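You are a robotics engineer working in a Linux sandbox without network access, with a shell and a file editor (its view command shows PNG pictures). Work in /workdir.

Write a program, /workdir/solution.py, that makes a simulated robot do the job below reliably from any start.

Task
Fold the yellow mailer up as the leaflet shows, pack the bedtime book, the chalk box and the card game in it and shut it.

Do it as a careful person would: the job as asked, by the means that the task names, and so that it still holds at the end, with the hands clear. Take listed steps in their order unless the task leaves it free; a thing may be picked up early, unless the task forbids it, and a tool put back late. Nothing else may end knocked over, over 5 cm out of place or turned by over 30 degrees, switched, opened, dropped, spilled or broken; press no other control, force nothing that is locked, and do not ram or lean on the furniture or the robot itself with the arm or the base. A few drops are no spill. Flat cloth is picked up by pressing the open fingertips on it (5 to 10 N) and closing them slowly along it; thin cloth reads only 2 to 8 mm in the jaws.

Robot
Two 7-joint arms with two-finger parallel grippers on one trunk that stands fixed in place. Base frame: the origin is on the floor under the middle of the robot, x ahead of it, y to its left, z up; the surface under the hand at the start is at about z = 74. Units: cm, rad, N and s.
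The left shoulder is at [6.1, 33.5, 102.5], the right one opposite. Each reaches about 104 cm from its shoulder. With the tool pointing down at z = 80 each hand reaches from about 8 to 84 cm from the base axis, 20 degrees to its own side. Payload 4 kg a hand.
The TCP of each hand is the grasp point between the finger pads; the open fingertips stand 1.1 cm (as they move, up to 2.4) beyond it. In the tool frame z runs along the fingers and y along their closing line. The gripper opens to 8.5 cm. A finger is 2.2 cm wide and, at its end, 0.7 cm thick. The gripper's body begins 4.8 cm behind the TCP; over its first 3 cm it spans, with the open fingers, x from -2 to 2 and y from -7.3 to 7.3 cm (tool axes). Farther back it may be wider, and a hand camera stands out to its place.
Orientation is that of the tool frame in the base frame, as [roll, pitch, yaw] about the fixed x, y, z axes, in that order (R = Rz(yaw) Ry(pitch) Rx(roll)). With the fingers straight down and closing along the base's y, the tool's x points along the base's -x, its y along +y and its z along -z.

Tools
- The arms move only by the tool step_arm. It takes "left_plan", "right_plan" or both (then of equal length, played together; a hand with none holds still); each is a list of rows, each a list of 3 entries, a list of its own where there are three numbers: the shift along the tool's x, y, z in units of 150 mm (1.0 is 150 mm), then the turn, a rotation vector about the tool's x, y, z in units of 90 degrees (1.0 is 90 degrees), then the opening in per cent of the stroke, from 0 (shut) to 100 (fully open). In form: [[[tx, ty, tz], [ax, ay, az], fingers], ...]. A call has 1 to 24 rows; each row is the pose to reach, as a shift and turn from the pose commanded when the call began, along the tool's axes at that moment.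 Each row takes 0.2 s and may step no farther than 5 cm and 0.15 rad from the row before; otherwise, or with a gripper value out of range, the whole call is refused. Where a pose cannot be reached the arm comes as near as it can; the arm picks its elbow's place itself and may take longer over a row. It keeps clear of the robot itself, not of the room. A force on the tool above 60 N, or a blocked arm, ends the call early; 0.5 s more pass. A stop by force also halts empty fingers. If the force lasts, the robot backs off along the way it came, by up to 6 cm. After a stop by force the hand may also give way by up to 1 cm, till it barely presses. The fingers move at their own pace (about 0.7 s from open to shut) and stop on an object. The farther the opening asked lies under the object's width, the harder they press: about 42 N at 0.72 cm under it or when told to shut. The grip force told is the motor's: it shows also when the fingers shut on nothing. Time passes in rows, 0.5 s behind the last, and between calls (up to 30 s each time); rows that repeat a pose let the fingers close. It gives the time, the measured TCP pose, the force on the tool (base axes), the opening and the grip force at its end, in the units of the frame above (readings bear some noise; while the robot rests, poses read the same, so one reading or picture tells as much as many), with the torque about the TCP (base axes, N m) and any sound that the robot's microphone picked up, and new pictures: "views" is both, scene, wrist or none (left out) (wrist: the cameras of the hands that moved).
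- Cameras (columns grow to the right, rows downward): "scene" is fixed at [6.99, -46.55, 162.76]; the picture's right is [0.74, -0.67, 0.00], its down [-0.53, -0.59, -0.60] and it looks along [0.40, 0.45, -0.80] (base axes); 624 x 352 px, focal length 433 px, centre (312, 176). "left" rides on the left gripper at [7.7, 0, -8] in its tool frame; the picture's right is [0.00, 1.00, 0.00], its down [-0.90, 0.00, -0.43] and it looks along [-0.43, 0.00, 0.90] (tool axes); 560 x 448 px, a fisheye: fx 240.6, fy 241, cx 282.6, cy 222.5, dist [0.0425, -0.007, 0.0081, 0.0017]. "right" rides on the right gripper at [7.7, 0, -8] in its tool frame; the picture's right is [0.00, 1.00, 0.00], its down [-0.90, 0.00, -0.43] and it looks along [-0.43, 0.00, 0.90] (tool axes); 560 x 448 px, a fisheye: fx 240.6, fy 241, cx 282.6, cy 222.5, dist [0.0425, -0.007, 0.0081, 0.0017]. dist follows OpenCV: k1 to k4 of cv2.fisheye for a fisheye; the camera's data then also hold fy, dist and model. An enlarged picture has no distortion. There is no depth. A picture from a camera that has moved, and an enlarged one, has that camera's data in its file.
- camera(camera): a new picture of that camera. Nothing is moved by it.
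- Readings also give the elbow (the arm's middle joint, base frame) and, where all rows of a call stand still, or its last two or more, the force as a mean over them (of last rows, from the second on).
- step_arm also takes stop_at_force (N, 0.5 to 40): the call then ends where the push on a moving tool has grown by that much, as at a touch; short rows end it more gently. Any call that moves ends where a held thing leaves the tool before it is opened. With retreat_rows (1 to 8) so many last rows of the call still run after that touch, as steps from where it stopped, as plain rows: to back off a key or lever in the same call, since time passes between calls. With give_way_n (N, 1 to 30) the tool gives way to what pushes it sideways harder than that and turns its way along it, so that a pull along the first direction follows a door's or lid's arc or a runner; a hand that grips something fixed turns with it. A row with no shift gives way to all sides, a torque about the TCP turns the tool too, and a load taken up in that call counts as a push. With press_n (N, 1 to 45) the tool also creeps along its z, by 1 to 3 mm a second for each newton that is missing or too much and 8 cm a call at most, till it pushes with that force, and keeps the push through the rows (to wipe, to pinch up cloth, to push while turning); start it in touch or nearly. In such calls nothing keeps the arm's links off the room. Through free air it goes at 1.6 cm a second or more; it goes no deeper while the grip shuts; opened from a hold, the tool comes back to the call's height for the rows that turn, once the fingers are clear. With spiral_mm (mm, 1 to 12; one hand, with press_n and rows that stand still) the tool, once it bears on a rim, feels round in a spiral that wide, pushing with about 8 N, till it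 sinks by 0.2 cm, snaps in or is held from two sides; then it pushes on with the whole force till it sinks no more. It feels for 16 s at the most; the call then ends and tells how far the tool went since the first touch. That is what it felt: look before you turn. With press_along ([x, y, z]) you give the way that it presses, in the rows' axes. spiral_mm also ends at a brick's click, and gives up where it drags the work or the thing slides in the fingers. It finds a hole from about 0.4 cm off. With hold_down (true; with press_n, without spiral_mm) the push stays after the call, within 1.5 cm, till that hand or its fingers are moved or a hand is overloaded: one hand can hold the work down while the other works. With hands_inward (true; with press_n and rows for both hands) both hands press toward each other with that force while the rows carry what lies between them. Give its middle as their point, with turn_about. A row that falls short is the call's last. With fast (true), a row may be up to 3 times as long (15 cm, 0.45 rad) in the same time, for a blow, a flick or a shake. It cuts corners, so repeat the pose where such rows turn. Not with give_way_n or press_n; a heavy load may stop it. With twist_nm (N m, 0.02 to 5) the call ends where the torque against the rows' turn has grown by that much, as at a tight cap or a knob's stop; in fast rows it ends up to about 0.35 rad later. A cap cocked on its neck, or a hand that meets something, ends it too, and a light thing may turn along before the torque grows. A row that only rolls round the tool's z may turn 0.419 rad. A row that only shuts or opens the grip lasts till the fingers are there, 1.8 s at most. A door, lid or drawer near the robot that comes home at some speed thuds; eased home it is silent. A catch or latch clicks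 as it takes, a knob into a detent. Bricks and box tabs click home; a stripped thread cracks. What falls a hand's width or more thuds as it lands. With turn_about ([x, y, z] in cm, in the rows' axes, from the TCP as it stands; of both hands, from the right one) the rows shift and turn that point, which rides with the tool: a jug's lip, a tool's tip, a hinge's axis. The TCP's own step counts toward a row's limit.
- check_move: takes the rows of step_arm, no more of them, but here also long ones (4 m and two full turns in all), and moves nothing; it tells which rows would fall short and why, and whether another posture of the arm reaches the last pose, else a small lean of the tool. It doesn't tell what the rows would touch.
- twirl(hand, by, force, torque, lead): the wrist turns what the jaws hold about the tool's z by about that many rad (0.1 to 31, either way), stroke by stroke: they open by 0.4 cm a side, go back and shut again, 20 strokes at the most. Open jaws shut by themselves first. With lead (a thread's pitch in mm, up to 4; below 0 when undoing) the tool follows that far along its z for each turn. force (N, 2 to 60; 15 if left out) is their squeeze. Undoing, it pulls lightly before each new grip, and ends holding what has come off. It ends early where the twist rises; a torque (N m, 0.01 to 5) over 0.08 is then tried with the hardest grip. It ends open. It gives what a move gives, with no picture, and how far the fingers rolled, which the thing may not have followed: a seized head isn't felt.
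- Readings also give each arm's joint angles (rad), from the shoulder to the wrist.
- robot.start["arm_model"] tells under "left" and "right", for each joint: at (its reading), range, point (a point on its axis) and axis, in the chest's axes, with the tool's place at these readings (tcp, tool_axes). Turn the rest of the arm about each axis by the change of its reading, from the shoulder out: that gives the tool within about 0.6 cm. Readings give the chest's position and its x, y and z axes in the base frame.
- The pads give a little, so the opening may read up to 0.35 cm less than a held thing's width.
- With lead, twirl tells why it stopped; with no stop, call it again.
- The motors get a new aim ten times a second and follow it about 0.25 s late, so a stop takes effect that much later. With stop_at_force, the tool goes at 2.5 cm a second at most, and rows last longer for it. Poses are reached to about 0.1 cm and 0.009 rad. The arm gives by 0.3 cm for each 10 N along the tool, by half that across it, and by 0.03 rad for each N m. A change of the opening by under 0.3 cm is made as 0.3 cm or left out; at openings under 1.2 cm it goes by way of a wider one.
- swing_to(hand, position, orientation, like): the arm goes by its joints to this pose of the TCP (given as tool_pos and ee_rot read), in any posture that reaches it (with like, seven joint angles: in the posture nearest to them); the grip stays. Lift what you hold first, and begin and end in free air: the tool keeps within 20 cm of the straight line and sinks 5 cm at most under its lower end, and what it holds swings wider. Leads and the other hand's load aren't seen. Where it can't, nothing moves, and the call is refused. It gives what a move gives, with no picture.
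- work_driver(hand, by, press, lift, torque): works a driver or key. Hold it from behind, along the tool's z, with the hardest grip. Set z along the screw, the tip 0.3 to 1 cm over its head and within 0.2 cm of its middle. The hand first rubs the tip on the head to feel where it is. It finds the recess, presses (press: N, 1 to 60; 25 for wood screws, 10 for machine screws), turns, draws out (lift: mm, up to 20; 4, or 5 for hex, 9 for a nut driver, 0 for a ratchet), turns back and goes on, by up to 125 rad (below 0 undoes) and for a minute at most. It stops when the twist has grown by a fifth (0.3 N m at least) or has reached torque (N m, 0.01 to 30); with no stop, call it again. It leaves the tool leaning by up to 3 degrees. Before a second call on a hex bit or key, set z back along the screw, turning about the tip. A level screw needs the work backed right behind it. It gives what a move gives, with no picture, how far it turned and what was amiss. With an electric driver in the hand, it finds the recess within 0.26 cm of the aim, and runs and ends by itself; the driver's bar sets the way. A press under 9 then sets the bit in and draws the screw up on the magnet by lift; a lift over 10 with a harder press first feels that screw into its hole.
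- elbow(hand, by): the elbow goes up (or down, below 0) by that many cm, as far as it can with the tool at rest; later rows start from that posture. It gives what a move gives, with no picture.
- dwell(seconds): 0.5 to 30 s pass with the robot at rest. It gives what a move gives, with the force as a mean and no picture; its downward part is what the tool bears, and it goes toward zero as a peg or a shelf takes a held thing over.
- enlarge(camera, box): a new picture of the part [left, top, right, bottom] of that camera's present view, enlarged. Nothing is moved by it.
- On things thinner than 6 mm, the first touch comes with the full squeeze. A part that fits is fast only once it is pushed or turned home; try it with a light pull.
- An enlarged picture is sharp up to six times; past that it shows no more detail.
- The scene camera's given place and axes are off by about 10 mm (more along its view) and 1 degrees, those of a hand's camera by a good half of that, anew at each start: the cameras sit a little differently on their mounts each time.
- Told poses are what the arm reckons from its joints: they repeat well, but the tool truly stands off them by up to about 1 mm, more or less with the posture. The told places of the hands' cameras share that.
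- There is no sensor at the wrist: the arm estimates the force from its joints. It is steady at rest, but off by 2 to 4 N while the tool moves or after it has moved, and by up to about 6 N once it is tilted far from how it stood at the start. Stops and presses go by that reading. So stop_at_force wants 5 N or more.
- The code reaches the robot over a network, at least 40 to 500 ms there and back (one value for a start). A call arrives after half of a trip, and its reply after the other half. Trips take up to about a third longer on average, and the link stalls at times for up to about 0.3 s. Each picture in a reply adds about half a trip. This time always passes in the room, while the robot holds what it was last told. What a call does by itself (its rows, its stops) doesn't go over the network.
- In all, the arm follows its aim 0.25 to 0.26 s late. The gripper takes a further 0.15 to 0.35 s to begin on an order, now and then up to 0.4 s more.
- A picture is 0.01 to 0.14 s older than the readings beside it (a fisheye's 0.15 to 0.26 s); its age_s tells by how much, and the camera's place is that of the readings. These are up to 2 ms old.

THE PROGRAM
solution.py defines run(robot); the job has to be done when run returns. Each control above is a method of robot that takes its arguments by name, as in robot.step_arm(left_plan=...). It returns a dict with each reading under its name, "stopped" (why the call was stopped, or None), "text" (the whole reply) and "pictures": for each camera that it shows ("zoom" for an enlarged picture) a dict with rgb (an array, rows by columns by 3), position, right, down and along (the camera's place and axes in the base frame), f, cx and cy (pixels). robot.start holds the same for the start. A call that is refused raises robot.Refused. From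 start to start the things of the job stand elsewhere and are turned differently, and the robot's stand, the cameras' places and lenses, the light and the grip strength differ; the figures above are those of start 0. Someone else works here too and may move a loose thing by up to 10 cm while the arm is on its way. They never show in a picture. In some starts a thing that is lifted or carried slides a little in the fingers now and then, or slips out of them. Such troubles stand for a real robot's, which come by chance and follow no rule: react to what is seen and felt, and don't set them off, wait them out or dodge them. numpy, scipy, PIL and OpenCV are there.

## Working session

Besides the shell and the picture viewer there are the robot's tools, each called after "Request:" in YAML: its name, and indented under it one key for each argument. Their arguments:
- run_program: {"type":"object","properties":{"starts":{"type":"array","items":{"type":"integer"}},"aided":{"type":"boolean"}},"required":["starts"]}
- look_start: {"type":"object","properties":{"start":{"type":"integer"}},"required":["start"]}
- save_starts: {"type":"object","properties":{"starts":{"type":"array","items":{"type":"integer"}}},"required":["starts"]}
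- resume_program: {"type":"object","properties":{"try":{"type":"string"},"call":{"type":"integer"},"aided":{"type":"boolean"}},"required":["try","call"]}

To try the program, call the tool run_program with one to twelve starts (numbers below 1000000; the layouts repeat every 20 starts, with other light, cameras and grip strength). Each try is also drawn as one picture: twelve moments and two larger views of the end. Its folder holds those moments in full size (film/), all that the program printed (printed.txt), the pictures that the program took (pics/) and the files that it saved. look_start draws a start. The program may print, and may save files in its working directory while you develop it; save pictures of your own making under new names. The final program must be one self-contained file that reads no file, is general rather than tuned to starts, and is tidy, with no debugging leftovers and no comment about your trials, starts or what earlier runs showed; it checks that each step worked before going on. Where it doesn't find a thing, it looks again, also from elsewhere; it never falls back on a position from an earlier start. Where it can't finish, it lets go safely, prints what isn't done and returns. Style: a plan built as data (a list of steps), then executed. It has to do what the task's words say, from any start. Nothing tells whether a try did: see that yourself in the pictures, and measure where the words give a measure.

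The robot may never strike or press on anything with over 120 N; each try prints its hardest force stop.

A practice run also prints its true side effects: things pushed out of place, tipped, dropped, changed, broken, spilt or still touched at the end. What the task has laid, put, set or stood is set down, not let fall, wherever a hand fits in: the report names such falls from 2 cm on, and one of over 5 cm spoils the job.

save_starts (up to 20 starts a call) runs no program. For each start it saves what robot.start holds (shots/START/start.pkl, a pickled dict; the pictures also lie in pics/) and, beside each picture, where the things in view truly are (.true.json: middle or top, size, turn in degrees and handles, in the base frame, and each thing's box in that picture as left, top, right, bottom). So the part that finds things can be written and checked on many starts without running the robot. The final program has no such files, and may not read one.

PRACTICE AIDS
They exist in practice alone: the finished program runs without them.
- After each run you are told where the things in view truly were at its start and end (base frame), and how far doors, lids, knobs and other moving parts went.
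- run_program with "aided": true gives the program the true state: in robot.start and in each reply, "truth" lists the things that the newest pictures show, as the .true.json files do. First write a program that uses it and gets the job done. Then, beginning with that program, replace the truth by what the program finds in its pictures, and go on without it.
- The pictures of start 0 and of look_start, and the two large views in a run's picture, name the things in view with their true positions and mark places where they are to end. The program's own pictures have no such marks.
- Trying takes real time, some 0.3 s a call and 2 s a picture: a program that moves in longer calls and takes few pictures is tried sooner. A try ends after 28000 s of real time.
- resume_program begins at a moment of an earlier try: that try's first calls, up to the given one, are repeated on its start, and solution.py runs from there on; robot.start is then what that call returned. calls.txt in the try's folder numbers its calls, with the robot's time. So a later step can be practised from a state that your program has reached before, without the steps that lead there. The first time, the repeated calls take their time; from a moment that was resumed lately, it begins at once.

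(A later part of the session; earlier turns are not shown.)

View /workdir/pics/all0.png

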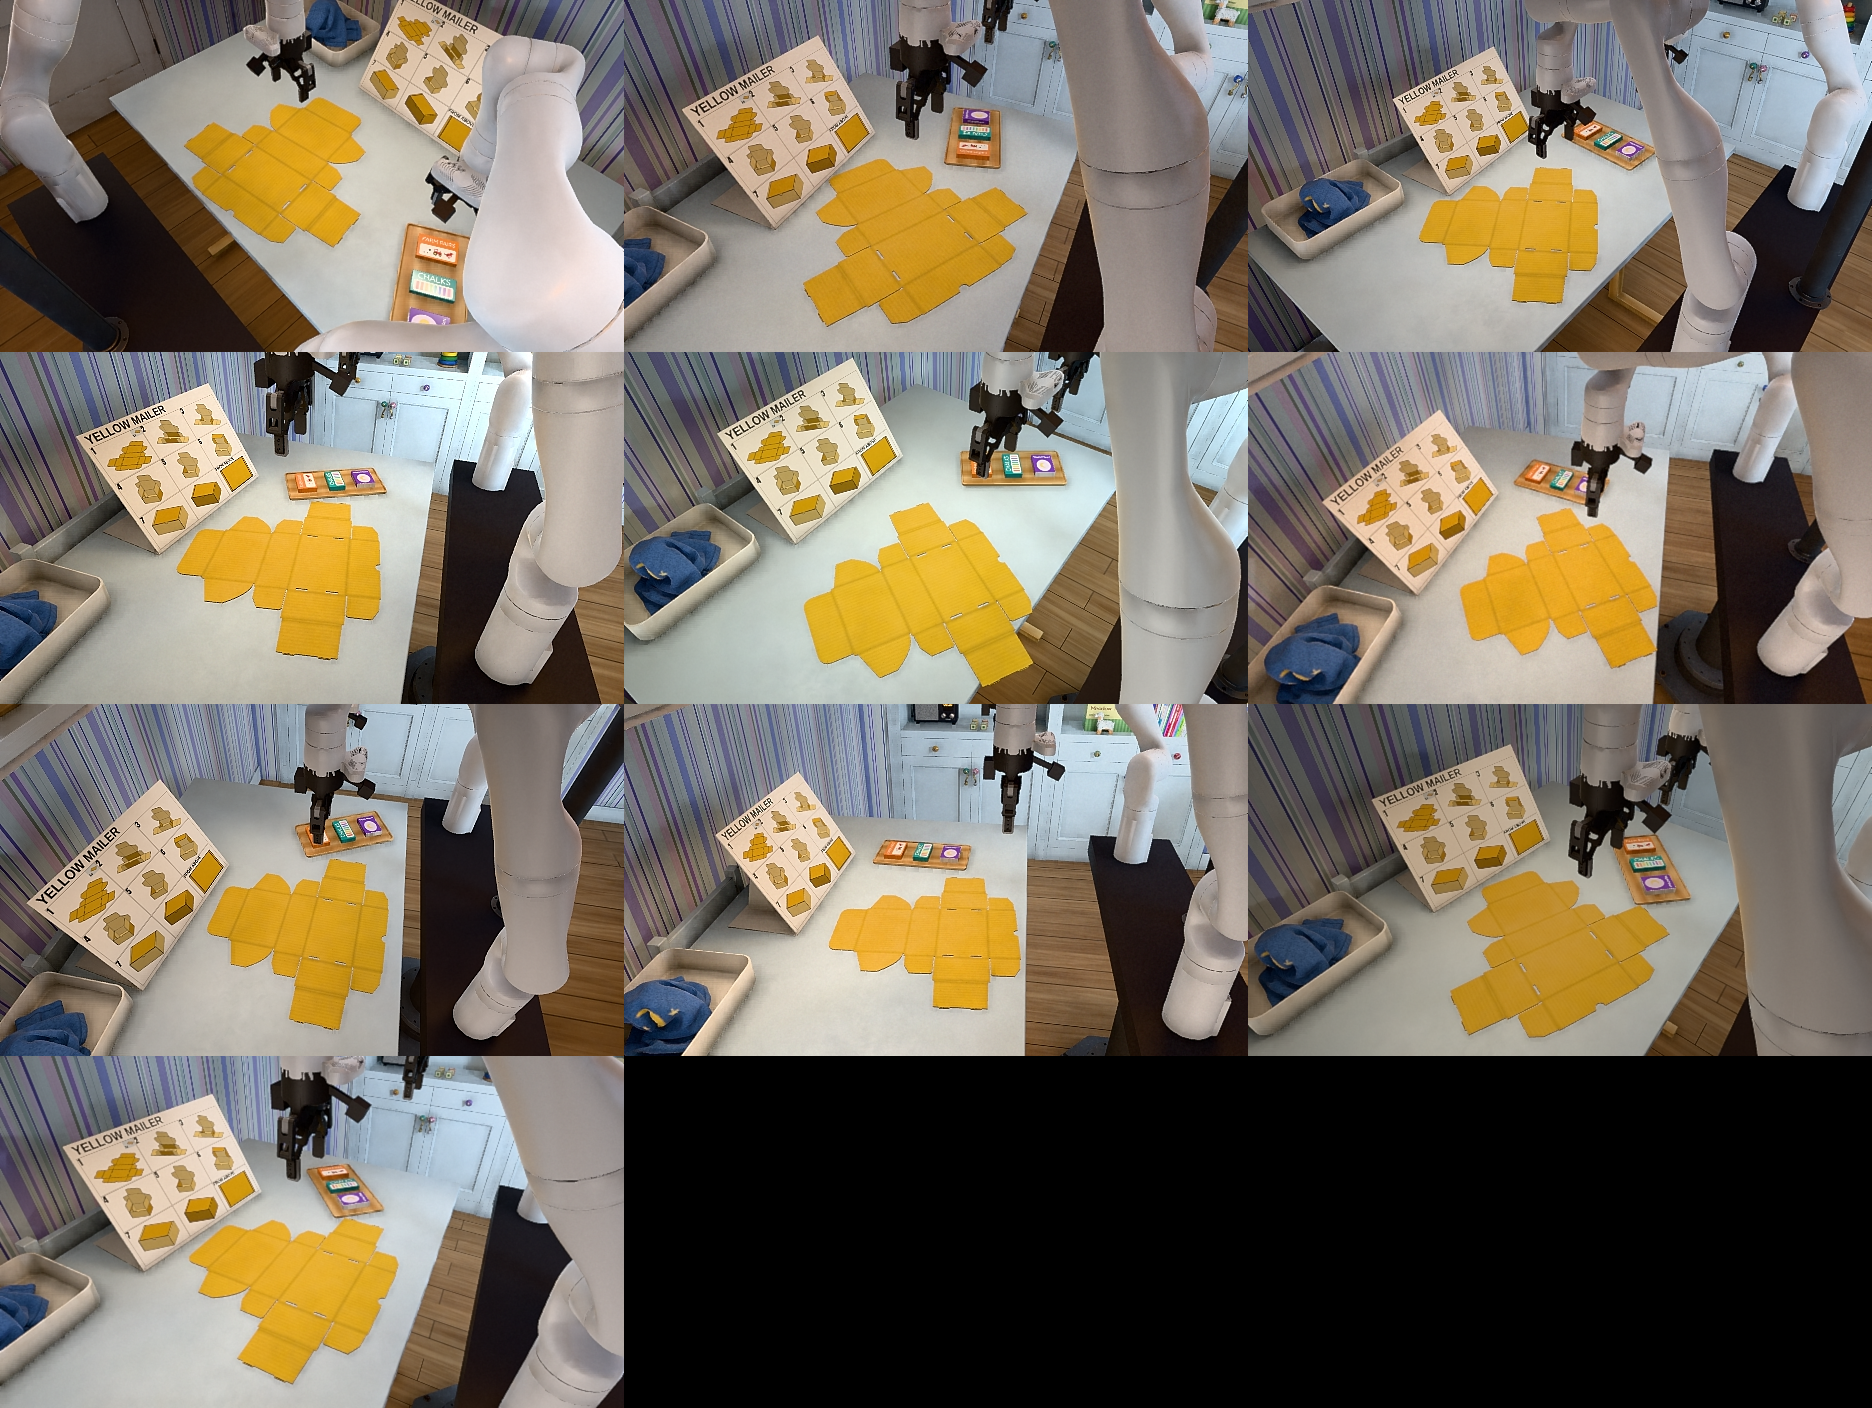

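View /workdir/pics/all1.png

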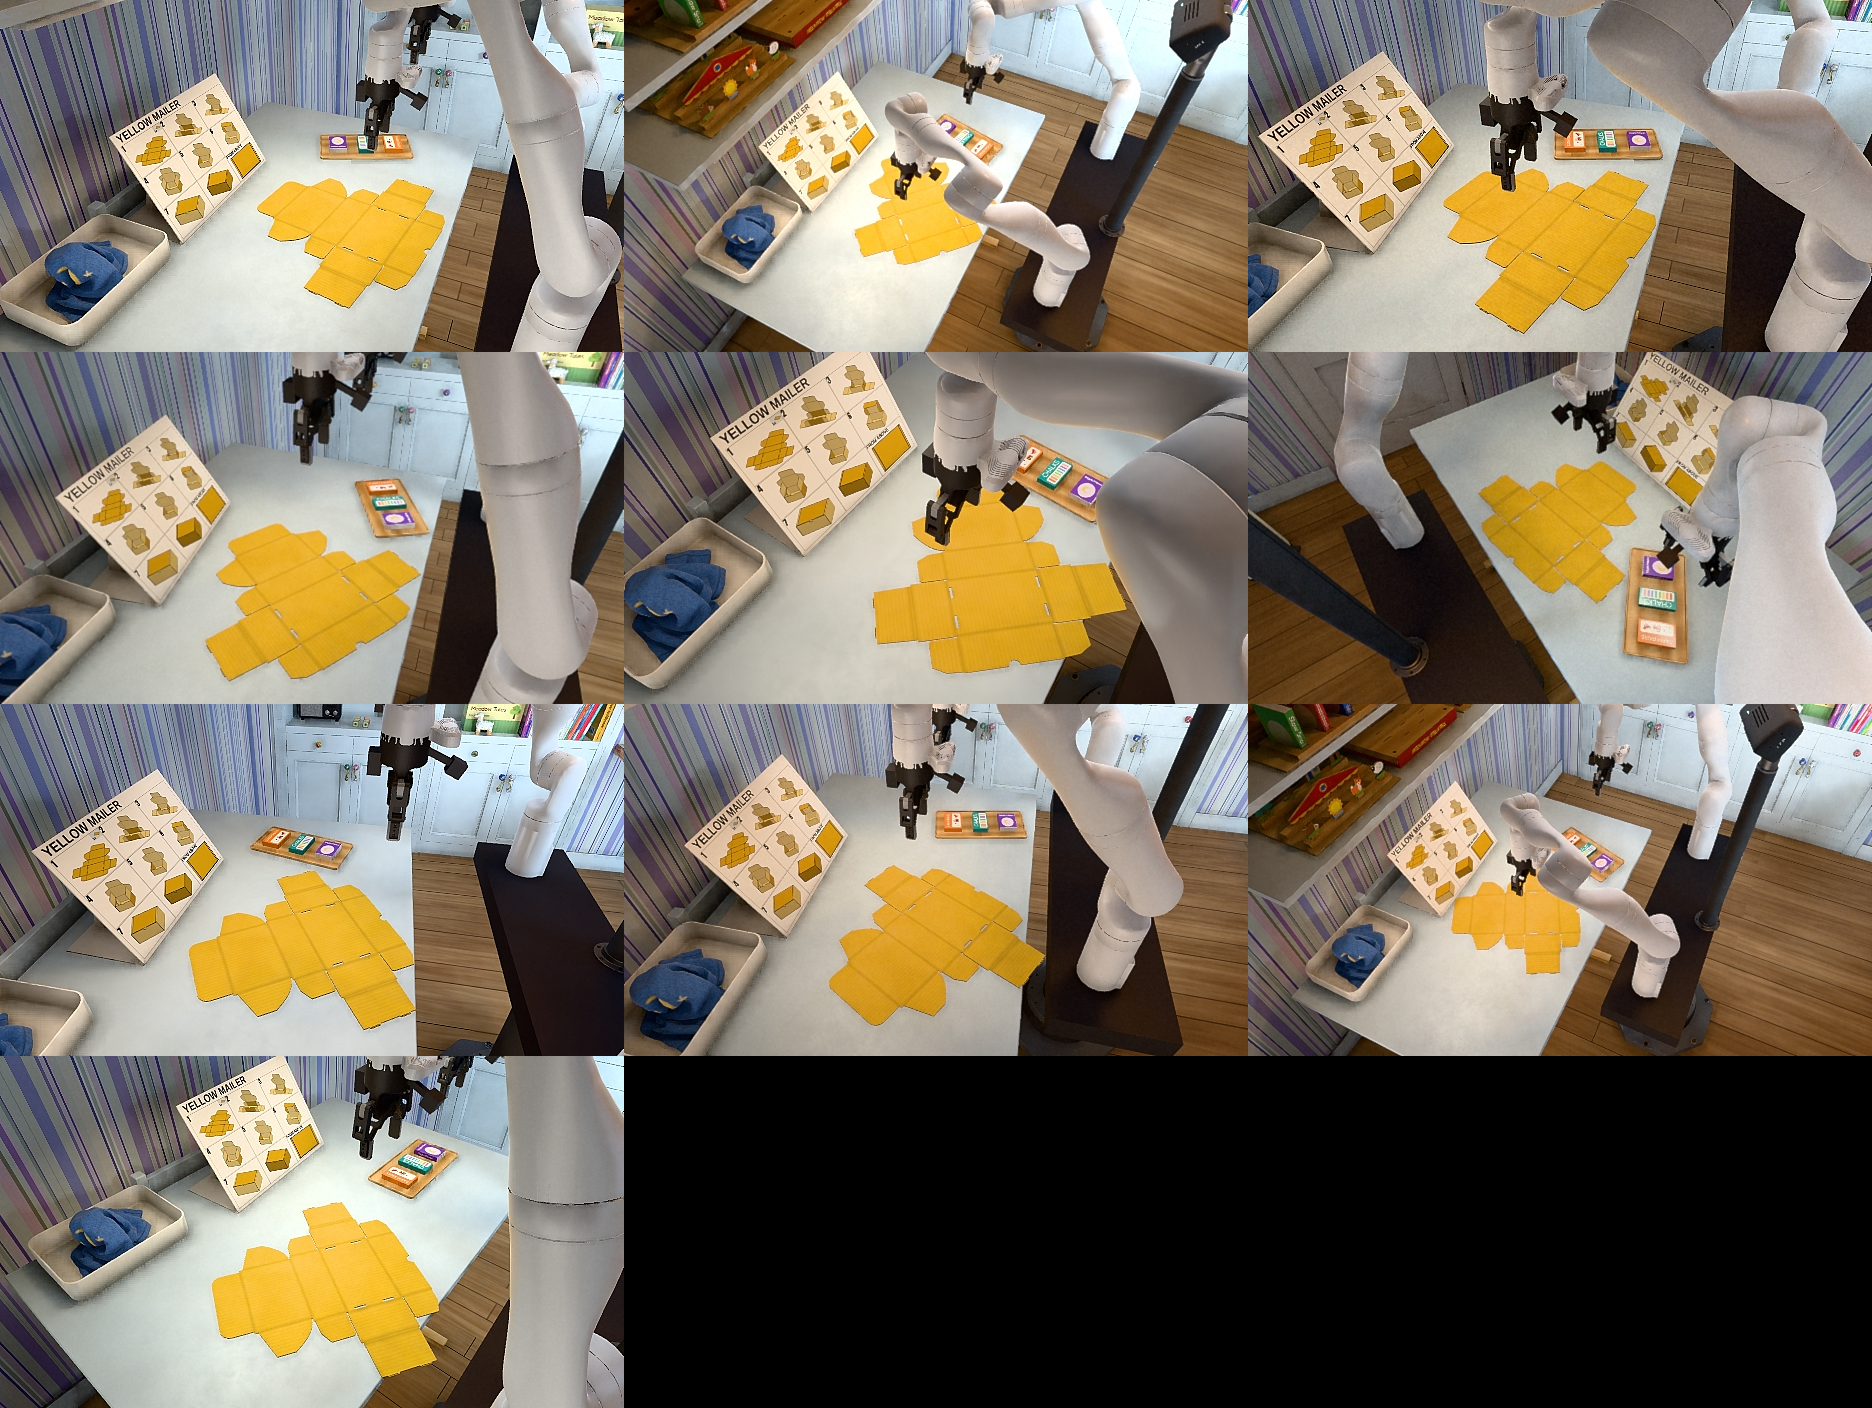

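```bash
cd /workdir; cat > tr.py <<'E'
import json,sys
def truth(s):
    out={}
    for c in ['scene','left','right']:
        d=json.load(open(f'shots/{s}/pics/000_{c}.true.json'))
        for k,v in d.items():
            if isinstance(v,list):
                for x in v: out[x['name']]=x
    return out
if __name__=='__main__':
    import pickle
    for s in range(20):
        t=truth(s)
        st=pickle.load(open(f'shots/{s}/start.pkl','rb'))
        print('---',s,st['left_tool_pos'],st['right_tool_pos'],st['chest position'],st['pictures']['scene']['position'])
        for k,x in t.items():
            if 'size' in x: print('  ',k,x.get('centre',x.get('top')),x['size'],x['yaw'],x.get('foot_top_z'))
        print('  ',[k.replace('yellow mailer ','') for k,x in t.items() if 'size' not in x])
E
python3 tr.py
```

```text
--- 0 [53.22, 11.15, 97.47] [52.35, -34.51, 98.51] [0.01, 0.02, 102.48] [  6.99 -46.55 162.76]
   yellow mailer [43.0, 9.8, 74.1] [19.6, 12.3, 0.3] -80.0 [74.0, 74.3]
   bedtime book [42.8, -41.4, 75.3] [5.6, 8.0, 1.6] 32.0 [74.5, 76.1]
   yellow mailer inside [43.4, 9.9, 74.3] [15.2, 9.6] -80.0 None
   chalk box [50.3, -36.8, 75.3] [9.2, 4.8, 1.6] -58.0 [74.5, 76.1]
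   card game [57.8, -32.2, 75.3] [8.8, 5.6, 1.6] -58.0 [74.5, 76.1]
   gift tray [50.3, -36.8, 74.5] [15.0, 29.0, 1.0] -58.0 [74.0, 75.0]
   ['back wall', 'lid', 'right back ear', 'left back ear', 'right lid wing', 'left lid wing', 'right outer wall', 'left outer wall', 'tuck flap', 'right wall top']
--- 1 [44.65, 11.14, 105.02] [46.37, -28.37, 106.18] [-0.01, -0.01, 102.49] [ 17.82  64.94 140.98]
   yellow mailer [44.3, 11.9, 74.1] [19.6, 12.3, 0.3] -119.0 [74.0, 74.3]
   bedtime book [53.2, -39.5, 75.3] [5.6, 8.0, 1.6] 109.0 [74.5, 76.1]
   yellow mailer inside [44.6, 11.7, 74.3] [15.2, 9.6] -119.0 None
   chalk box [50.3, -31.2, 75.3] [9.2, 4.8, 1.6] 19.0 [74.5, 76.1]
   card game [47.4, -22.9, 75.3] [8.8, 5.6, 1.6] 19.0 [74.5, 76.1]
   gift tray [50.3, -31.2, 74.5] [15.0, 29.0, 1.0] 19.0 [74.0, 75.0]
   ['back wall', 'front wall', 'right outer wall', 'left outer wall', 'right back ear', 'left back ear', 'right front ear', 'left front ear', 'right wall top', 'left wall top']
--- 2 [49.33, 22.79, 102.7] [51.1, -18.81, 100.85] [-0.01, 0.0, 102.48] [ -8.24  91.1  162.48]
   yellow mailer [54.6, 20.7, 74.1] [19.6, 12.3, 0.3] -54.0 [74.0, 74.3]
   bedtime book [55.8, -20.8, 75.3] [5.6, 8.0, 1.6] -3.0 [74.5, 76.1]
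   yellow mailer inside [54.9, 21.0, 74.3] [15.2, 9.6] -54.0 None
   chalk box [64.6, -21.3, 75.3] [9.2, 4.8, 1.6] -93.0 [74.5, 76.1]
   card game [73.4, -21.8, 75.3] [8.8, 5.6, 1.6] -93.0 [74.5, 76.1]
   gift tray [64.6, -21.3, 74.5] [15.0, 29.0, 1.0] -93.0 [74.0, 75.0]
   ['front wall', 'left outer wall', 'left front ear', 'left wall top', 'back wall', 'left back ear', 'left inner wall', 'right front ear', 'right outer wall', 'right back ear']
--- 3 [48.41, 24.69, 106.62] [49.68, -22.01, 103.63] [0.0, 0.02, 102.5] [ 26.44  79.77 133.6 ]
   yellow mailer [44.0, 18.5, 74.1] [19.6, 12.3, 0.3] -79.0 [74.0, 74.3]
   bedtime book [42.8, -20.6, 75.3] [5.6, 8.0, 1.6] 27.0 [74.5, 76.1]
   yellow mailer inside [44.4, 18.6, 74.3] [15.2, 9.6] -79.0 None
   chalk box [50.6, -16.6, 75.3] [9.2, 4.8, 1.6] -63.0 [74.5, 76.1]
   card game [58.5, -12.6, 75.3] [8.8, 5.6, 1.6] -63.0 [74.5, 76.1]
   gift tray [50.6, -16.6, 74.5] [15.0, 29.0, 1.0] -63.0 [74.0, 75.0]
   ['back wall', 'left back ear', 'left outer wall', 'left wall top', 'right inner wall', 'lid', 'left lid wing', 'front wall', 'left front ear', 'left inner wall']
--- 4 [45.44, 7.16, 107.12] [47.37, -26.66, 101.87] [-0.01, -0.01, 102.48] [ 18.76  61.31 152.62]
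   yellow mailer [50.4, 12.9, 74.1] [19.6, 12.3, 0.3] -29.0 [74.0, 74.3]
   bedtime book [52.0, -34.4, 75.3] [5.6, 8.0, 1.6] 37.0 [74.5, 76.1]
   yellow mailer inside [50.6, 13.3, 74.3] [15.2, 9.6] -29.0 None
   chalk box [59.0, -29.2, 75.3] [9.2, 4.8, 1.6] -53.0 [74.5, 76.1]
   card game [66.1, -23.9, 75.3] [8.8, 5.6, 1.6] -53.0 [74.5, 76.1]
   gift tray [59.0, -29.2, 74.5] [15.0, 29.0, 1.0] -53.0 [74.0, 75.0]
   ['front wall', 'left front ear', 'left outer wall', 'right front ear', 'right outer wall', 'back wall', 'left wall top', 'left back ear', 'right wall top', 'left inner wall']
--- 5 [50.03, 21.26, 100.65] [49.64, -21.99, 103.91] [0.01, -0.01, 102.47] [ 43.52  77.44 150.22]
   yellow mailer [50.9, 21.0, 74.1] [19.6, 12.3, 0.3] -55.0 [74.0, 74.3]
   bedtime book [57.5, -12.5, 75.3] [5.6, 8.0, 1.6] -10.0 [74.5, 76.1]
   yellow mailer inside [51.2, 21.2, 74.3] [15.2, 9.6] -55.0 None
   chalk box [66.1, -14.1, 75.3] [9.2, 4.8, 1.6] -100.0 [74.5, 76.1]
   card game [74.8, -15.7, 75.3] [8.8, 5.6, 1.6] -100.0 [74.5, 76.1]
   ['front wall', 'back wall', 'left outer wall', 'right outer wall', 'left front ear', 'left back ear', 'right front ear', 'right back ear', 'left wall top', 'right wall top', 'lid']
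--- 6 [44.64, 11.11, 104.45] [48.86, -23.77, 100.18] [0.01, -0.01, 102.47] [ 37.63  69.86 155.57]
   yellow mailer [39.8, 16.2, 74.1] [19.6, 12.3, 0.3] -91.0 [74.0, 74.3]
   bedtime book [34.4, -25.1, 75.3] [5.6, 8.0, 1.6] 27.0 [74.5, 76.1]
   yellow mailer inside [40.2, 16.2, 74.3] [15.2, 9.6] -91.0 None
   chalk box [42.3, -21.1, 75.3] [9.2, 4.8, 1.6] -63.0 [74.5, 76.1]
   card game [50.1, -17.0, 75.3] [8.8, 5.6, 1.6] -63.0 [74.5, 76.1]
   gift tray [42.3, -21.1, 74.5] [15.0, 29.0, 1.0] -63.0 [74.0, 75.0]
   ['back wall', 'right back ear', 'right outer wall', 'right wall top', 'right inner wall', 'lid', 'front wall', 'right lid wing', 'right front ear', 'left back ear']
--- 7 [43.09, 16.14, 107.53] [47.5, -32.42, 107.81] [-0.01, -0.01, 102.51] [ 42.17 104.8  148.63]
   yellow mailer [52.5, 11.3, 74.1] [19.6, 12.3, 0.3] -85.0 [74.0, 74.3]
   bedtime book [60.5, -25.4, 75.3] [5.6, 8.0, 1.6] -1.0 [74.5, 76.1]
   yellow mailer inside [52.9, 11.3, 74.3] [15.2, 9.6] -85.0 None
   chalk box [69.3, -25.5, 75.3] [9.2, 4.8, 1.6] -91.0 [74.5, 76.1]
   card game [78.1, -25.6, 75.3] [8.8, 5.6, 1.6] -91.0 [74.5, 76.1]
   gift tray [69.3, -25.5, 74.5] [15.0, 29.0, 1.0] -91.0 [74.0, 75.0]
   ['front wall', 'left front ear', 'left outer wall', 'left wall top', 'right front ear', 'left inner wall', 'back wall', 'left back ear', 'right outer wall', 'right inner wall']
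--- 8 [43.93, 13.58, 106.92] [48.33, -24.87, 99.7] [-0.0, -0.02, 102.5] [ 17.59  59.56 145.78]
   yellow mailer [51.0, 13.5, 74.1] [19.6, 12.3, 0.3] -113.0 [74.0, 74.3]
   bedtime book [46.2, -20.2, 75.3] [5.6, 8.0, 1.6] -45.0 [74.5, 76.1]
   yellow mailer inside [51.3, 13.3, 74.3] [15.2, 9.6] -113.0 None
   chalk box [52.5, -26.4, 75.3] [9.2, 4.8, 1.6] -135.0 [74.5, 76.1]
   card game [58.7, -32.6, 75.3] [8.8, 5.6, 1.6] -135.0 [74.5, 76.1]
   gift tray [52.5, -26.4, 74.5] [15.0, 29.0, 1.0] -135.0 [74.0, 75.0]
   ['right inner wall', 'front wall', 'right wall top', 'right front ear', 'right outer wall', 'right back ear', 'left front ear', 'right lid wing', 'back wall', 'left outer wall']
--- 9 [49.12, 23.32, 104.91] [42.13, -18.43, 106.78] [0.01, -0.0, 102.48] [ 23.65  74.14 132.23]
   yellow mailer [47.4, 17.8, 74.1] [19.6, 12.3, 0.3] -91.0 [74.0, 74.3]
   bedtime book [53.2, -14.7, 75.3] [5.6, 8.0, 1.6] -48.0 [74.5, 76.1]
   yellow mailer inside [47.8, 17.8, 74.3] [15.2, 9.6] -91.0 None
   chalk box [59.1, -21.3, 75.3] [9.2, 4.8, 1.6] -138.0 [74.5, 76.1]
   card game [65.0, -27.8, 75.3] [8.8, 5.6, 1.6] -138.0 [74.5, 76.1]
   ['left outer wall', 'back wall', 'left back ear', 'left wall top', 'front wall', 'left front ear', 'left inner wall', 'lid', 'left lid wing', 'right inner wall', 'right outer wall']
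--- 10 [45.74, 5.1, 99.9] [45.87, -29.14, 107.57] [-0.01, -0.0, 102.47] [ 19.25  98.69 152.68]
   yellow mailer [43.7, 7.1, 74.1] [19.6, 12.3, 0.3] -98.0 [74.0, 74.3]
   bedtime book [68.4, -28.9, 75.3] [5.6, 8.0, 1.6] -156.0 [74.5, 76.1]
   yellow mailer inside [44.1, 7.0, 74.3] [15.2, 9.6] -98.0 None
   chalk box [60.3, -32.4, 75.3] [9.2, 4.8, 1.6] 114.0 [74.5, 76.1]
   card game [52.2, -35.9, 75.3] [8.8, 5.6, 1.6] 114.0 [74.5, 76.1]
   ['back wall', 'right outer wall', 'front wall', 'right back ear', 'left outer wall', 'left back ear', 'right front ear', 'right wall top', 'lid', 'left front ear', 'left wall top']
--- 11 [53.85, 32.03, 99.61] [52.89, -12.43, 100.88] [-0.0, -0.0, 102.5] [  8.59 107.14 214.41]
   yellow mailer [51.1, 26.1, 74.1] [19.6, 12.3, 0.3] -133.0 [74.0, 74.3]
   bedtime book [65.0, -14.9, 75.3] [5.6, 8.0, 1.6] 169.0 [74.5, 76.1]
   yellow mailer inside [51.4, 25.9, 74.3] [15.2, 9.6] -133.0 None
   chalk box [56.4, -13.2, 75.3] [9.2, 4.8, 1.6] 79.0 [74.5, 76.1]
   card game [47.8, -11.5, 75.3] [8.8, 5.6, 1.6] 79.0 [74.5, 76.1]
   gift tray [56.4, -13.2, 74.5] [15.0, 29.0, 1.0] 79.0 [74.0, 75.0]
   ['left outer wall', 'left front ear', 'front wall', 'left wall top', 'left back ear', 'back wall', 'left inner wall', 'right lid wing', 'right outer wall', 'right front ear']
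--- 12 [54.41, 31.22, 97.44] [49.66, -22.12, 100.16] [-0.01, 0.0, 102.47] [ 27.65  86.48 140.  ]
   yellow mailer [48.2, 20.2, 74.1] [19.6, 12.3, 0.3] -104.0 [74.0, 74.3]
   bedtime book [42.8, -20.3, 75.3] [5.6, 8.0, 1.6] 19.0 [74.5, 76.1]
   yellow mailer inside [48.6, 20.1, 74.3] [15.2, 9.6] -104.0 None
   chalk box [51.1, -17.3, 75.3] [9.2, 4.8, 1.6] -71.0 [74.5, 76.1]
   card game [59.4, -14.4, 75.3] [8.8, 5.6, 1.6] -71.0 [74.5, 76.1]
   gift tray [51.1, -17.3, 74.5] [15.0, 29.0, 1.0] -71.0 [74.0, 75.0]
   ['left outer wall', 'left wall top', 'left back ear', 'left inner wall', 'left front ear', 'back wall', 'left lid wing', 'front wall', 'lid', 'right back ear']
--- 13 [45.12, 8.91, 108.15] [46.03, -29.07, 106.11] [0.0, -0.0, 102.48] [ 20.76  73.81 141.41]
   yellow mailer [41.3, 15.1, 74.1] [19.6, 12.3, 0.3] -125.0 [74.0, 74.3]
   bedtime book [31.9, -20.4, 75.3] [5.6, 8.0, 1.6] -62.0 [74.5, 76.1]
   yellow mailer inside [41.7, 14.9, 74.3] [15.2, 9.6] -125.0 None
   chalk box [36.0, -28.2, 75.3] [9.2, 4.8, 1.6] -152.0 [74.5, 76.1]
   card game [40.1, -36.0, 75.3] [8.8, 5.6, 1.6] -152.0 [74.5, 76.1]
   gift tray [36.0, -28.2, 74.5] [15.0, 29.0, 1.0] -152.0 [74.0, 75.0]
   ['back wall', 'right back ear', 'right outer wall', 'lid', 'right lid wing', 'left back ear', 'right wall top', 'front wall', 'left outer wall', 'right front ear']
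--- 14 [50.86, 19.08, 101.7] [47.69, -26.08, 102.68] [0.01, 0.01, 102.47] [ 30.05  56.9  157.17]
   yellow mailer [43.1, 13.9, 74.1] [19.6, 12.3, 0.3] -139.0 [74.0, 74.3]
   bedtime book [38.7, -23.2, 75.3] [5.6, 8.0, 1.6] -6.0 [74.5, 76.1]
   yellow mailer inside [43.3, 13.6, 74.3] [15.2, 9.6] -139.0 None
   chalk box [47.5, -24.2, 75.3] [9.2, 4.8, 1.6] -96.0 [74.5, 76.1]
   card game [56.2, -25.2, 75.3] [8.8, 5.6, 1.6] -96.0 [74.5, 76.1]
   gift tray [47.5, -24.2, 74.5] [15.0, 29.0, 1.0] -96.0 [74.0, 75.0]
   ['left outer wall', 'left wall top', 'left back ear', 'left front ear', 'left inner wall', 'back wall', 'front wall', 'left lid wing', 'right lid wing', 'lid']
--- 15 [52.92, 12.4, 102.21] [48.96, -23.61, 100.87] [-0.01, 0.0, 102.48] [ 12.12 -36.78 159.97]
   yellow mailer [39.4, 11.7, 74.1] [19.6, 12.3, 0.3] -80.0 [74.0, 74.3]
   bedtime book [57.4, -15.2, 75.3] [5.6, 8.0, 1.6] -134.0 [74.5, 76.1]
   yellow mailer inside [39.8, 11.8, 74.3] [15.2, 9.6] -80.0 None
   chalk box [51.3, -21.5, 75.3] [9.2, 4.8, 1.6] 136.0 [74.5, 76.1]
   card game [45.2, -27.9, 75.3] [8.8, 5.6, 1.6] 136.0 [74.5, 76.1]
   gift tray [51.3, -21.5, 74.5] [15.0, 29.0, 1.0] 136.0 [74.0, 75.0]
   ['back wall', 'lid', 'right back ear', 'right lid wing', 'right inner wall', 'left back ear', 'left lid wing', 'tuck flap', 'right wall top', 'right outer wall']
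--- 16 [45.32, 7.87, 106.21] [46.97, -41.48, 104.53] [0.01, 0.0, 102.47] [ 48.29  69.62 137.05]
   yellow mailer [55.3, 3.3, 74.1] [19.6, 12.3, 0.3] -57.0 [74.0, 74.3]
   bedtime book [61.9, -30.4, 75.3] [5.6, 8.0, 1.6] -13.0 [74.5, 76.1]
   yellow mailer inside [55.7, 3.6, 74.3] [15.2, 9.6] -57.0 None
   chalk box [70.4, -32.4, 75.3] [9.2, 4.8, 1.6] -103.0 [74.5, 76.1]
   card game [79.0, -34.4, 75.3] [8.8, 5.6, 1.6] -103.0 [74.5, 76.1]
   gift tray [70.4, -32.4, 74.5] [15.0, 29.0, 1.0] -103.0 [74.0, 75.0]
   ['left front ear', 'left outer wall', 'front wall', 'left wall top', 'left inner wall', 'left back ear', 'back wall', 'right front ear', 'right outer wall', 'left lid wing']
--- 17 [49.06, 23.37, 101.99] [52.07, -15.72, 97.84] [-0.01, 0.02, 102.48] [ 29.52  90.15 151.2 ]
   yellow mailer [42.2, 24.0, 74.1] [19.6, 12.3, 0.3] -28.0 [74.0, 74.3]
   bedtime book [31.2, -19.7, 75.3] [5.6, 8.0, 1.6] 12.0 [74.5, 76.1]
   yellow mailer inside [42.4, 24.3, 74.3] [15.2, 9.6] -28.0 None
   chalk box [39.8, -17.9, 75.3] [9.2, 4.8, 1.6] -78.0 [74.5, 76.1]
   card game [48.4, -16.1, 75.3] [8.8, 5.6, 1.6] -78.0 [74.5, 76.1]
   gift tray [39.8, -17.9, 74.5] [15.0, 29.0, 1.0] -78.0 [74.0, 75.0]
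   ['right outer wall', 'right back ear', 'back wall', 'right wall top', 'right front ear', 'front wall', 'right inner wall', 'right lid wing', 'lid', 'left back ear']
--- 18 [50.81, 28.12, 97.3] [43.06, -16.14, 106.79] [-0.0, 0.0, 102.48] [ -0.37 114.45 215.91]
   yellow mailer [49.5, 21.2, 74.1] [19.6, 12.3, 0.3] -63.0 [74.0, 74.3]
   bedtime book [38.4, -9.3, 75.3] [5.6, 8.0, 1.6] -18.0 [74.5, 76.1]
   yellow mailer inside [49.8, 21.4, 74.3] [15.2, 9.6] -63.0 None
   chalk box [46.7, -12.0, 75.3] [9.2, 4.8, 1.6] -108.0 [74.5, 76.1]
   card game [55.1, -14.7, 75.3] [8.8, 5.6, 1.6] -108.0 [74.5, 76.1]
   ['back wall', 'left back ear', 'left outer wall', 'left wall top', 'front wall', 'left front ear', 'lid', 'left lid wing', 'left inner wall', 'right back ear', 'right outer wall']
--- 19 [45.01, 9.33, 105.97] [51.67, -35.48, 99.04] [-0.0, 0.02, 102.48] [ 11.92  66.3  144.72]
   yellow mailer [45.2, 12.7, 74.1] [19.6, 12.3, 0.3] -32.0 [74.0, 74.3]
   bedtime book [56.6, -41.6, 75.3] [5.6, 8.0, 1.6] 90.0 [74.5, 76.1]
   yellow mailer inside [45.4, 13.0, 74.3] [15.2, 9.6] -32.0 None
   chalk box [56.6, -32.8, 75.3] [9.2, 4.8, 1.6] 0.0 [74.5, 76.1]
   card game [56.6, -24.0, 75.3] [8.8, 5.6, 1.6] 0.0 [74.5, 76.1]
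   gift tray [56.6, -32.8, 74.5] [15.0, 29.0, 1.0] 0.0 [74.0, 75.0]
   ['front wall', 'right outer wall', 'right front ear', 'back wall', 'left outer wall', 'left front ear', 'right wall top', 'right back ear', 'left back ear', 'left wall top']
```

```bash
cd /workdir; cat > solution.py <<'E'
import numpy as np, pickle, time
from PIL import Image
def run(robot):
    out={}
    for n,(c,b) in dict(leaf=('scene',[60,30,260,235]),l1=('scene',[70,70,170,160]),l2=('scene',[130,35,230,125]),l3=('scene',[100,100,210,200]),l4=('scene',[160,80,260,180]),l5=('scene',[120,130,230,230]),
        blank=('scene',[170,150,410,330]),hand=('scene',[240,0,400,150]),
        w0=('left',[100,0,460,290]),
        ).items():
        r=robot.enlarge(camera=c,box=b)
        p=r['pictures']['zoom']
        print(n,{a:(b if a!='rgb' else b.shape) for a,b in p.items()}, list(r.keys()))
        Image.fromarray(p['rgb']).save(f'z_{n}.png')
    print(r['text'])
    print(r.get('truth'))
E
```

```text
(no output)
```

Request:
run_program:
  starts: [1]
  aided: true

```text
start 1: the program ran to its end; ended at 5 s after 9 calls; force stops 0; side effects: none; picture: runs/002_start1/film.png
truly, at the start (base frame, cm): yellow mailer middle [44.3, 11.9, 74.1], turned -119.0 degrees; bedtime book middle [53.2, -39.5, 75.3], turned 109.0 degrees; yellow mailer inside top [44.6, 11.7, 74.3], turned -119.0 degrees; chalk box middle [50.3, -31.2, 75.3], turned 19.0 degrees; card game middle [47.4, -22.9, 75.3], turned 19.0 degrees; yellow mailer back wall middle [52.9, 7.2, 74.1], turned to -0.0 degrees (shut 90.0, open 0.0); gift tray middle [50.3, -31.2, 74.5], turned 19.0 degrees; yellow mailer front wall middle [35.7, 16.6, 74.1], turned to 0.0 degrees (shut 90.0, open 0.0);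 yellow mailer right outer wall middle [37.8, 0.0, 74.1], turned to 0.0 degrees (shut 90.0, open 0.0); yellow mailer left outer wall middle [50.7, 23.8, 74.1], turned to 0.0 degrees (shut 90.0, open 0.0); yellow mailer right back ear middle [46.9, -3.5, 74.1], turned to 0.0 degrees (shut 90.0, open 0.0); yellow mailer left back ear middle [58.6, 18.1, 74.1], turned to 0.0 degrees (shut 90.0, open 0.0); yellow mailer right front ear middle [29.9, 5.8, 74.1], turned to -0.0 degrees (shut 90.0, open 0.0); yellow mailer left front ear middle [41.6, 27.3, 74.1], turned to -0.0 degrees (shut 90.0, open 0.0); yellow mailer right wall top middle [35.9, -3.5, 74.1], turned to 0.0 degrees (shut 90.0, open 0.0); yellow mailer left wall top middle [52.6, 27.3, 74.1], turned to 0.0 degrees (shut 90.0, open 0.0)
truly, at the end (base frame, cm): yellow mailer middle [44.3, 11.9, 74.1], turned -119.0 degrees; bedtime book middle [53.2, -39.5, 75.3], turned 109.0 degrees; yellow mailer inside top [44.6, 11.7, 74.3], turned -119.0 degrees; chalk box middle [50.3, -31.2, 75.3], turned 19.0 degrees; card game middle [47.4, -22.9, 75.3], turned 19.0 degrees; yellow mailer back wall middle [52.9, 7.2, 74.1], turned to -0.0 degrees (shut 90.0, open 0.0); gift tray middle [50.3, -31.2, 74.5], turned 19.0 degrees; yellow mailer front wall middle [35.7, 16.6, 74.1], turned to 0.0 degrees (shut 90.0, open 0.0); yellow mailer right outer wall middle [37.8, 0.0, 74.1], turned to 0.0 degrees (shut 90.0, open 0.0); yellow mailer left outer wall middle [50.7, 23.8, 74.1], turned to 0.0 degrees (shut 90.0, open 0.0); yellow mailer right back ear middle [46.9, -3.5, 74.1], turned to 0.0 degrees (shut 90.0, open 0.0); yellow mailer left back ear middle [58.6, 18.1, 74.1], turned to 0.0 degrees (shut 90.0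, open 0.0); yellow mailer right front ear middle [29.9, 5.8, 74.1], turned to -0.0 degrees (shut 90.0, open 0.0); yellow mailer left front ear middle [41.6, 27.3, 74.1], turned to -0.0 degrees (shut 90.0, open 0.0); yellow mailer right wall top middle [35.9, -3.5, 74.1], turned to 0.0 degrees (shut 90.0, open 0.0); yellow mailer left wall top middle [52.6, 27.3, 74.1], turned to 0.0 degrees (shut 90.0, open 0.0)
truly, parts that move: yellow mailer back wall turns from 90 (shut) to 0 (open) degrees: -0 at the start, -0 to -0 on the way, -0 at the end; yellow mailer front wall turns from 90 (shut) to 0 (open) degrees: 0 at the start, 0 to 0 on the way, 0 at the end; yellow mailer right outer wall turns from 90 (shut) to 0 (open) degrees: 0 at the start, 0 to 0 on the way, 0 at the end; yellow mailer left outer wall turns from 90 (shut) to 0 (open) degrees: 0 at the start, 0 to 0 on the way, 0 at the end; yellow mailer right back ear turns from 90 (shut) to 0 (open) degrees: 0 at the start, 0 to 0 on the way, 0 at the end; yellow mailer left back ear turns from 90 (shut) to 0 (open) degrees: 0 at the start, 0 to 0 on the way, 0 at the end; yellow mailer right front ear turns from 90 (shut) to 0 (open) degrees: -0 at the start, -0 to -0 on the way, -0 at the end; yellow mailer left front ear turns from 90 (shut) to 0 (open) degrees: -0 at the start, -0 to -0 on the way, -0 at the end
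lt': 0, 'foot_top_z': [74.5, 76.1]}, {'name': 'yellow mailer inside', 'top': [44.6, 11.7, 74.3], 'size': [15.2, 9.6], 'yaw': -119.0}, {'name': 'chalk box', 'centre': [50.3, -31.2, 75.3], 'size': [9.2, 4.8, 1.6], 'yaw': 19.0, 'tilt': 0, 'foot_top_z': [74.5, 76.1]}, {'name': 'card game', 'centre': [47.4, -22.9, 75.3], 'size': [8.8, 5.6, 1.6], 'yaw': 19.0, 'tilt': 0, 'foot_top_z': [74.5, 76.1]}, {'name': 'yellow mailer back wall', 'centre': [52.9, 7.2, 74.1], 'moves': 'turns', 'axis': [-0.48, -0.88, 0.0], 'pivot': [49.7, 9.0, 74.1], 'now': -0.0, 'shut_open': [90.0, 0.0]}, {'name': 'gift tray', 'centre': [50.3, -31.2, 74.5], 'size': [15.0, 29.0, 1.0], 'yaw': 19.0, 'tilt': 0, 'foot_top_z': [74.0, 75.0]}, {'name': 'yellow mailer front wall', 'centre': [35.7, 16.6, 74.1], 'moves': 'turns', 'axis': [0.48, 0.88, 0.0], 'pivot': [38.9, 14.8, 74.1], 'now': 0.0, 'shut_open': [90.0, 0.0]}, {'name': 'yellow mailer right outer wall', 'centre': [37.8, 0.0, 74.1], 'moves': 'turns', 'axis': [-0.88, 0.48, 0.0], 'pivot': [39.6, 3.3, 74.1], 'now': 0.0, 'shut_open': [90.0, 0.0]}, {'name': 'yellow mailer left outer wall', 'centre': [50.7, 23.8, 74.1], 'moves': 'turns', 'axis': [0.88, -0.48, 0.0], 'pivot': [49.0, 20.5, 74.1], 'now': 0.0, 'shut_open': [90.0, 0.0]}, {'name': 'yellow mailer right back ear', 'centre': [46.9, -3.5, 74.1], 'handles': [[45.5, -5.2, 74.1]], 'moves': 'turns', 'axis': [-0.88, 0.48, 0.0], 'pivot': [48.4, -1.1, 74.1], 'now': 0.0, 'shut_open': [90.0, 0.0]}, {'name': 'yellow mailer left back ear', 'centre': [58.6, 18.1, 74.1], 'handles': [[59.3, 20.2, 74.1]], 'moves': 'turns', 'axis': [0.88, -0.48, 0.0], 'pivot': [57.5, 15.5, 74.1], 'now': 0.0, 'shut_open': [90.0, 0.0]}, {'name': 'yellow mailer right front ear', 'centre': [29.9, 5.8, 74.1], 'handles': [[29.2, 3.7, 74.1]], 'moves':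 'turns', 'axis': [-0.88, 0.48, 0.0], 'pivot': [31.1, 8.3, 74.1], 'now': -0.0, 'shut_open': [90.0, 0.0]}, {'name': 'yellow mailer left front ear', 'centre': [41.6, 27.3, 74.1], 'handles': [[43.0, 29.0, 74.1]], 'moves': 'turns', 'axis': [0.88, -0.48, 0.0], 'pivot': [40.1, 25.0, 74.1], 'now': -0.0, 'shut_open': [90.0, 0.0]}, {'name': 'yellow mailer right wall top', 'centre': [35.9, -3.5, 74.1], 'moves': 'turns', 'axis': [-0.88, 0.48, 0.0], 'pivot': [36.1, -3.1, 74.1], 'now': 0.0, 'shut_open': [90.0, 0.0]}, {'name': 'yellow mailer left wall top', 'centre': [52.6, 27.3, 74.1], 'moves': 'turns', 'axis': [0.88, -0.48, 0.0], 'pivot': [52.5, 27.0, 74.1], 'now': 0.0, 'shut_open': [90.0, 0.0]}]
```

```bash
cd /workdir; ls -R runs/002_start1; head -c 2500 runs/002_start1/printed.txt; cat runs/002_start1/calls.txt
```

```text
runs/002_start1:
calls.txt
film
film.png
pics
printed.txt
solution.py
z_blank.png
z_hand.png
z_l1.png
z_l2.png
z_l3.png
z_l4.png
z_l5.png
z_leaf.png
z_w0.png

runs/002_start1/film:
00_0s.png
01_0s.png
02_0s.png
03_5s.png
04_5s.png
05_5s.png
06_5s.png
07_5s.png
08_5s.png
09_5s.png
10_5s.png
11_5s.png

runs/002_start1/pics:
000_left.json
000_left.png
000_right.json
000_right.png
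000_scene.json
000_scene.png
001_zoom.json
001_zoom.png
002_zoom.json
002_zoom.png
003_zoom.json
003_zoom.png
004_zoom.json
004_zoom.png
005_zoom.json
005_zoom.png
006_zoom.json
006_zoom.png
007_zoom.json
007_zoom.png
008_zoom.json
008_zoom.png
009_zoom.json
009_zoom.png
leaf {'position': array([ 17.82,  64.94, 140.98]), 'right': array([-0.896 , -0.4441,  0.    ]), 'down': array([-0.2784,  0.5618, -0.779 ]), 'along': array([ 0.346, -0.698, -0.627]), 'f': 714.9, 'cx': 535.7, 'cy': 250.7, 'age_s': 0.06, 'rgb': (352, 624, 3)} ['stopped', 'text', '1.72 times; it has an f, cx and cy of its own', 'truth', 'pictures']
l1 {'position': array([ 17.82,  64.94, 140.98]), 'right': array([-0.896 , -0.4441,  0.    ]), 'down': array([-0.2784,  0.5618, -0.779 ]), 'along': array([ 0.346, -0.698, -0.627]), 'f': 1628.3, 'cx': 1062.9, 'cy': 414.6, 'age_s': 0.079, 'rgb': (352, 624, 3)} ['stopped', 'text', '3.91 times; it has an f, cx and cy of its own', 'truth', 'pictures']
l2 {'position': array([ 17.82,  64.94, 140.98]), 'right': array([-0.896 , -0.4441,  0.    ]), 'down': array([-0.2784,  0.5618, -0.779 ]), 'along': array([ 0.346, -0.698, -0.627]), 'f': 1628.3, 'cx': 828.3, 'cy': 551.5, 'age_s': 0.085, 'rgb': (352, 624, 3)} ['stopped', 'text', '3.91 times; it has an f, cx and cy of its own', 'truth', 'pictures']
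l3 {'position': array([ 17.82,  64.94, 140.98]), 'right': array([-0.896 , -0.4441,  0.    ]), 'down': array([-0.2784,  0.5618, -0.779 ]), 'along': array([ 0.346, -0.698, -0.627]), 'f': 1465.5, 'cx': 864.6, 'cy': 267.5, 'age_s': 0.087, 'rgb': (352, 624, 3)} ['stopped', 'text', '3.52 times; it has an f, cx and cy of its own', 'truth', 'pictures']
l4 {'position': array([ 17.82,  64.94, 140.98]), 'right': array([-0.896 , -0.4441,  0.    ]), 'down': array([-0.2784,  0.5618, -0.779 ]), 'along': array([ 0.346, -0.698, -0.627]), 'f': 1465.5, 'cx': 671.0, 'cy': 337.9, 'age_s': 0.076, 'rgb': (352, 624, 3)} ['stopped', 'text', '3.52 times; it has an f, cx and cy of its own', 'truth', 'pictures']
l5 {'position': array([ 17.82,  64.94, 140.98]), 'right': array([-0.896 , -0.4441,  0.    ]), 'down': array([-0.2784,  0.5618, -0.779 ]), 'along': array([ 0.346, -0.698, -0.627]), 'f': 1465.5, 'cx': 794.2, 'cy': 161.9, 'age_s': 0.058, 'rgb': (352, 624, 3)} ['stopped', 'text', '3.52 times; it has an f, cx and cy of its own', 'truth', 'pictures']
blank {'position': array([ 17.82,  64.94, 140.98]), 'right': array([-0.896 , -0.4441,  0.    ]), 'down': array([-0.2784,  0.5618, -0.779 ]), 'along': array([ 0.346, -0.698, -0.627]), 'f': 814.1, 'cx': 355.0, 'cy': 50.8, 'age_s': 0.04, 'rgb': (352, 624, 3)} ['stopped', 'text', '1.96 times; it has an f, cx and cy of its own', 'truth', 'pictures']
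hand {'position': array([ 17.82,  64.94, 140.98]), 'right': array([-0.1 0.2 s enlarge
2 0.7 s enlarge
3 1.4 s enlarge
4 2.0 s enlarge
5 2.7 s enlarge
6 3.3 s enlarge
7 3.9 s enlarge
8 4.4 s enlarge
9 5.0 s enlarge
```

```bash
cd /workdir; cat > mont.py <<'E'
import sys
from PIL import Image, ImageDraw
def mont(files,out,cols=3,scale=1.0,label=True):
    ims=[Image.open(f).convert('RGB') if isinstance(f,str) else f for f in files]
    w=max(i.width for i in ims);h=max(i.height for i in ims)
    rows=(len(ims)+cols-1)//cols
    W=Image.new('RGB',(w*cols,h*rows))
    for k,i in enumerate(ims):
        W.paste(i,((k%cols)*w,(k//cols)*h))
        if label and isinstance(files[k],str):
            ImageDraw.Draw(W).text(((k%cols)*w+3,(k//cols)*h+3),files[k].split('/')[-1],fill=(255,0,0))
    if scale!=1: W=W.resize((int(W.width*scale),int(W.height*scale)),Image.LANCZOS)
    W.save(out)
if __name__=='__main__':
    mont(sys.argv[4:],sys.argv[1],int(sys.argv[2]),float(sys.argv[3]))
E
python3 mont.py pics/m.png 3 1 runs/002_start1/z_*.png
```

```text
(no output)
```

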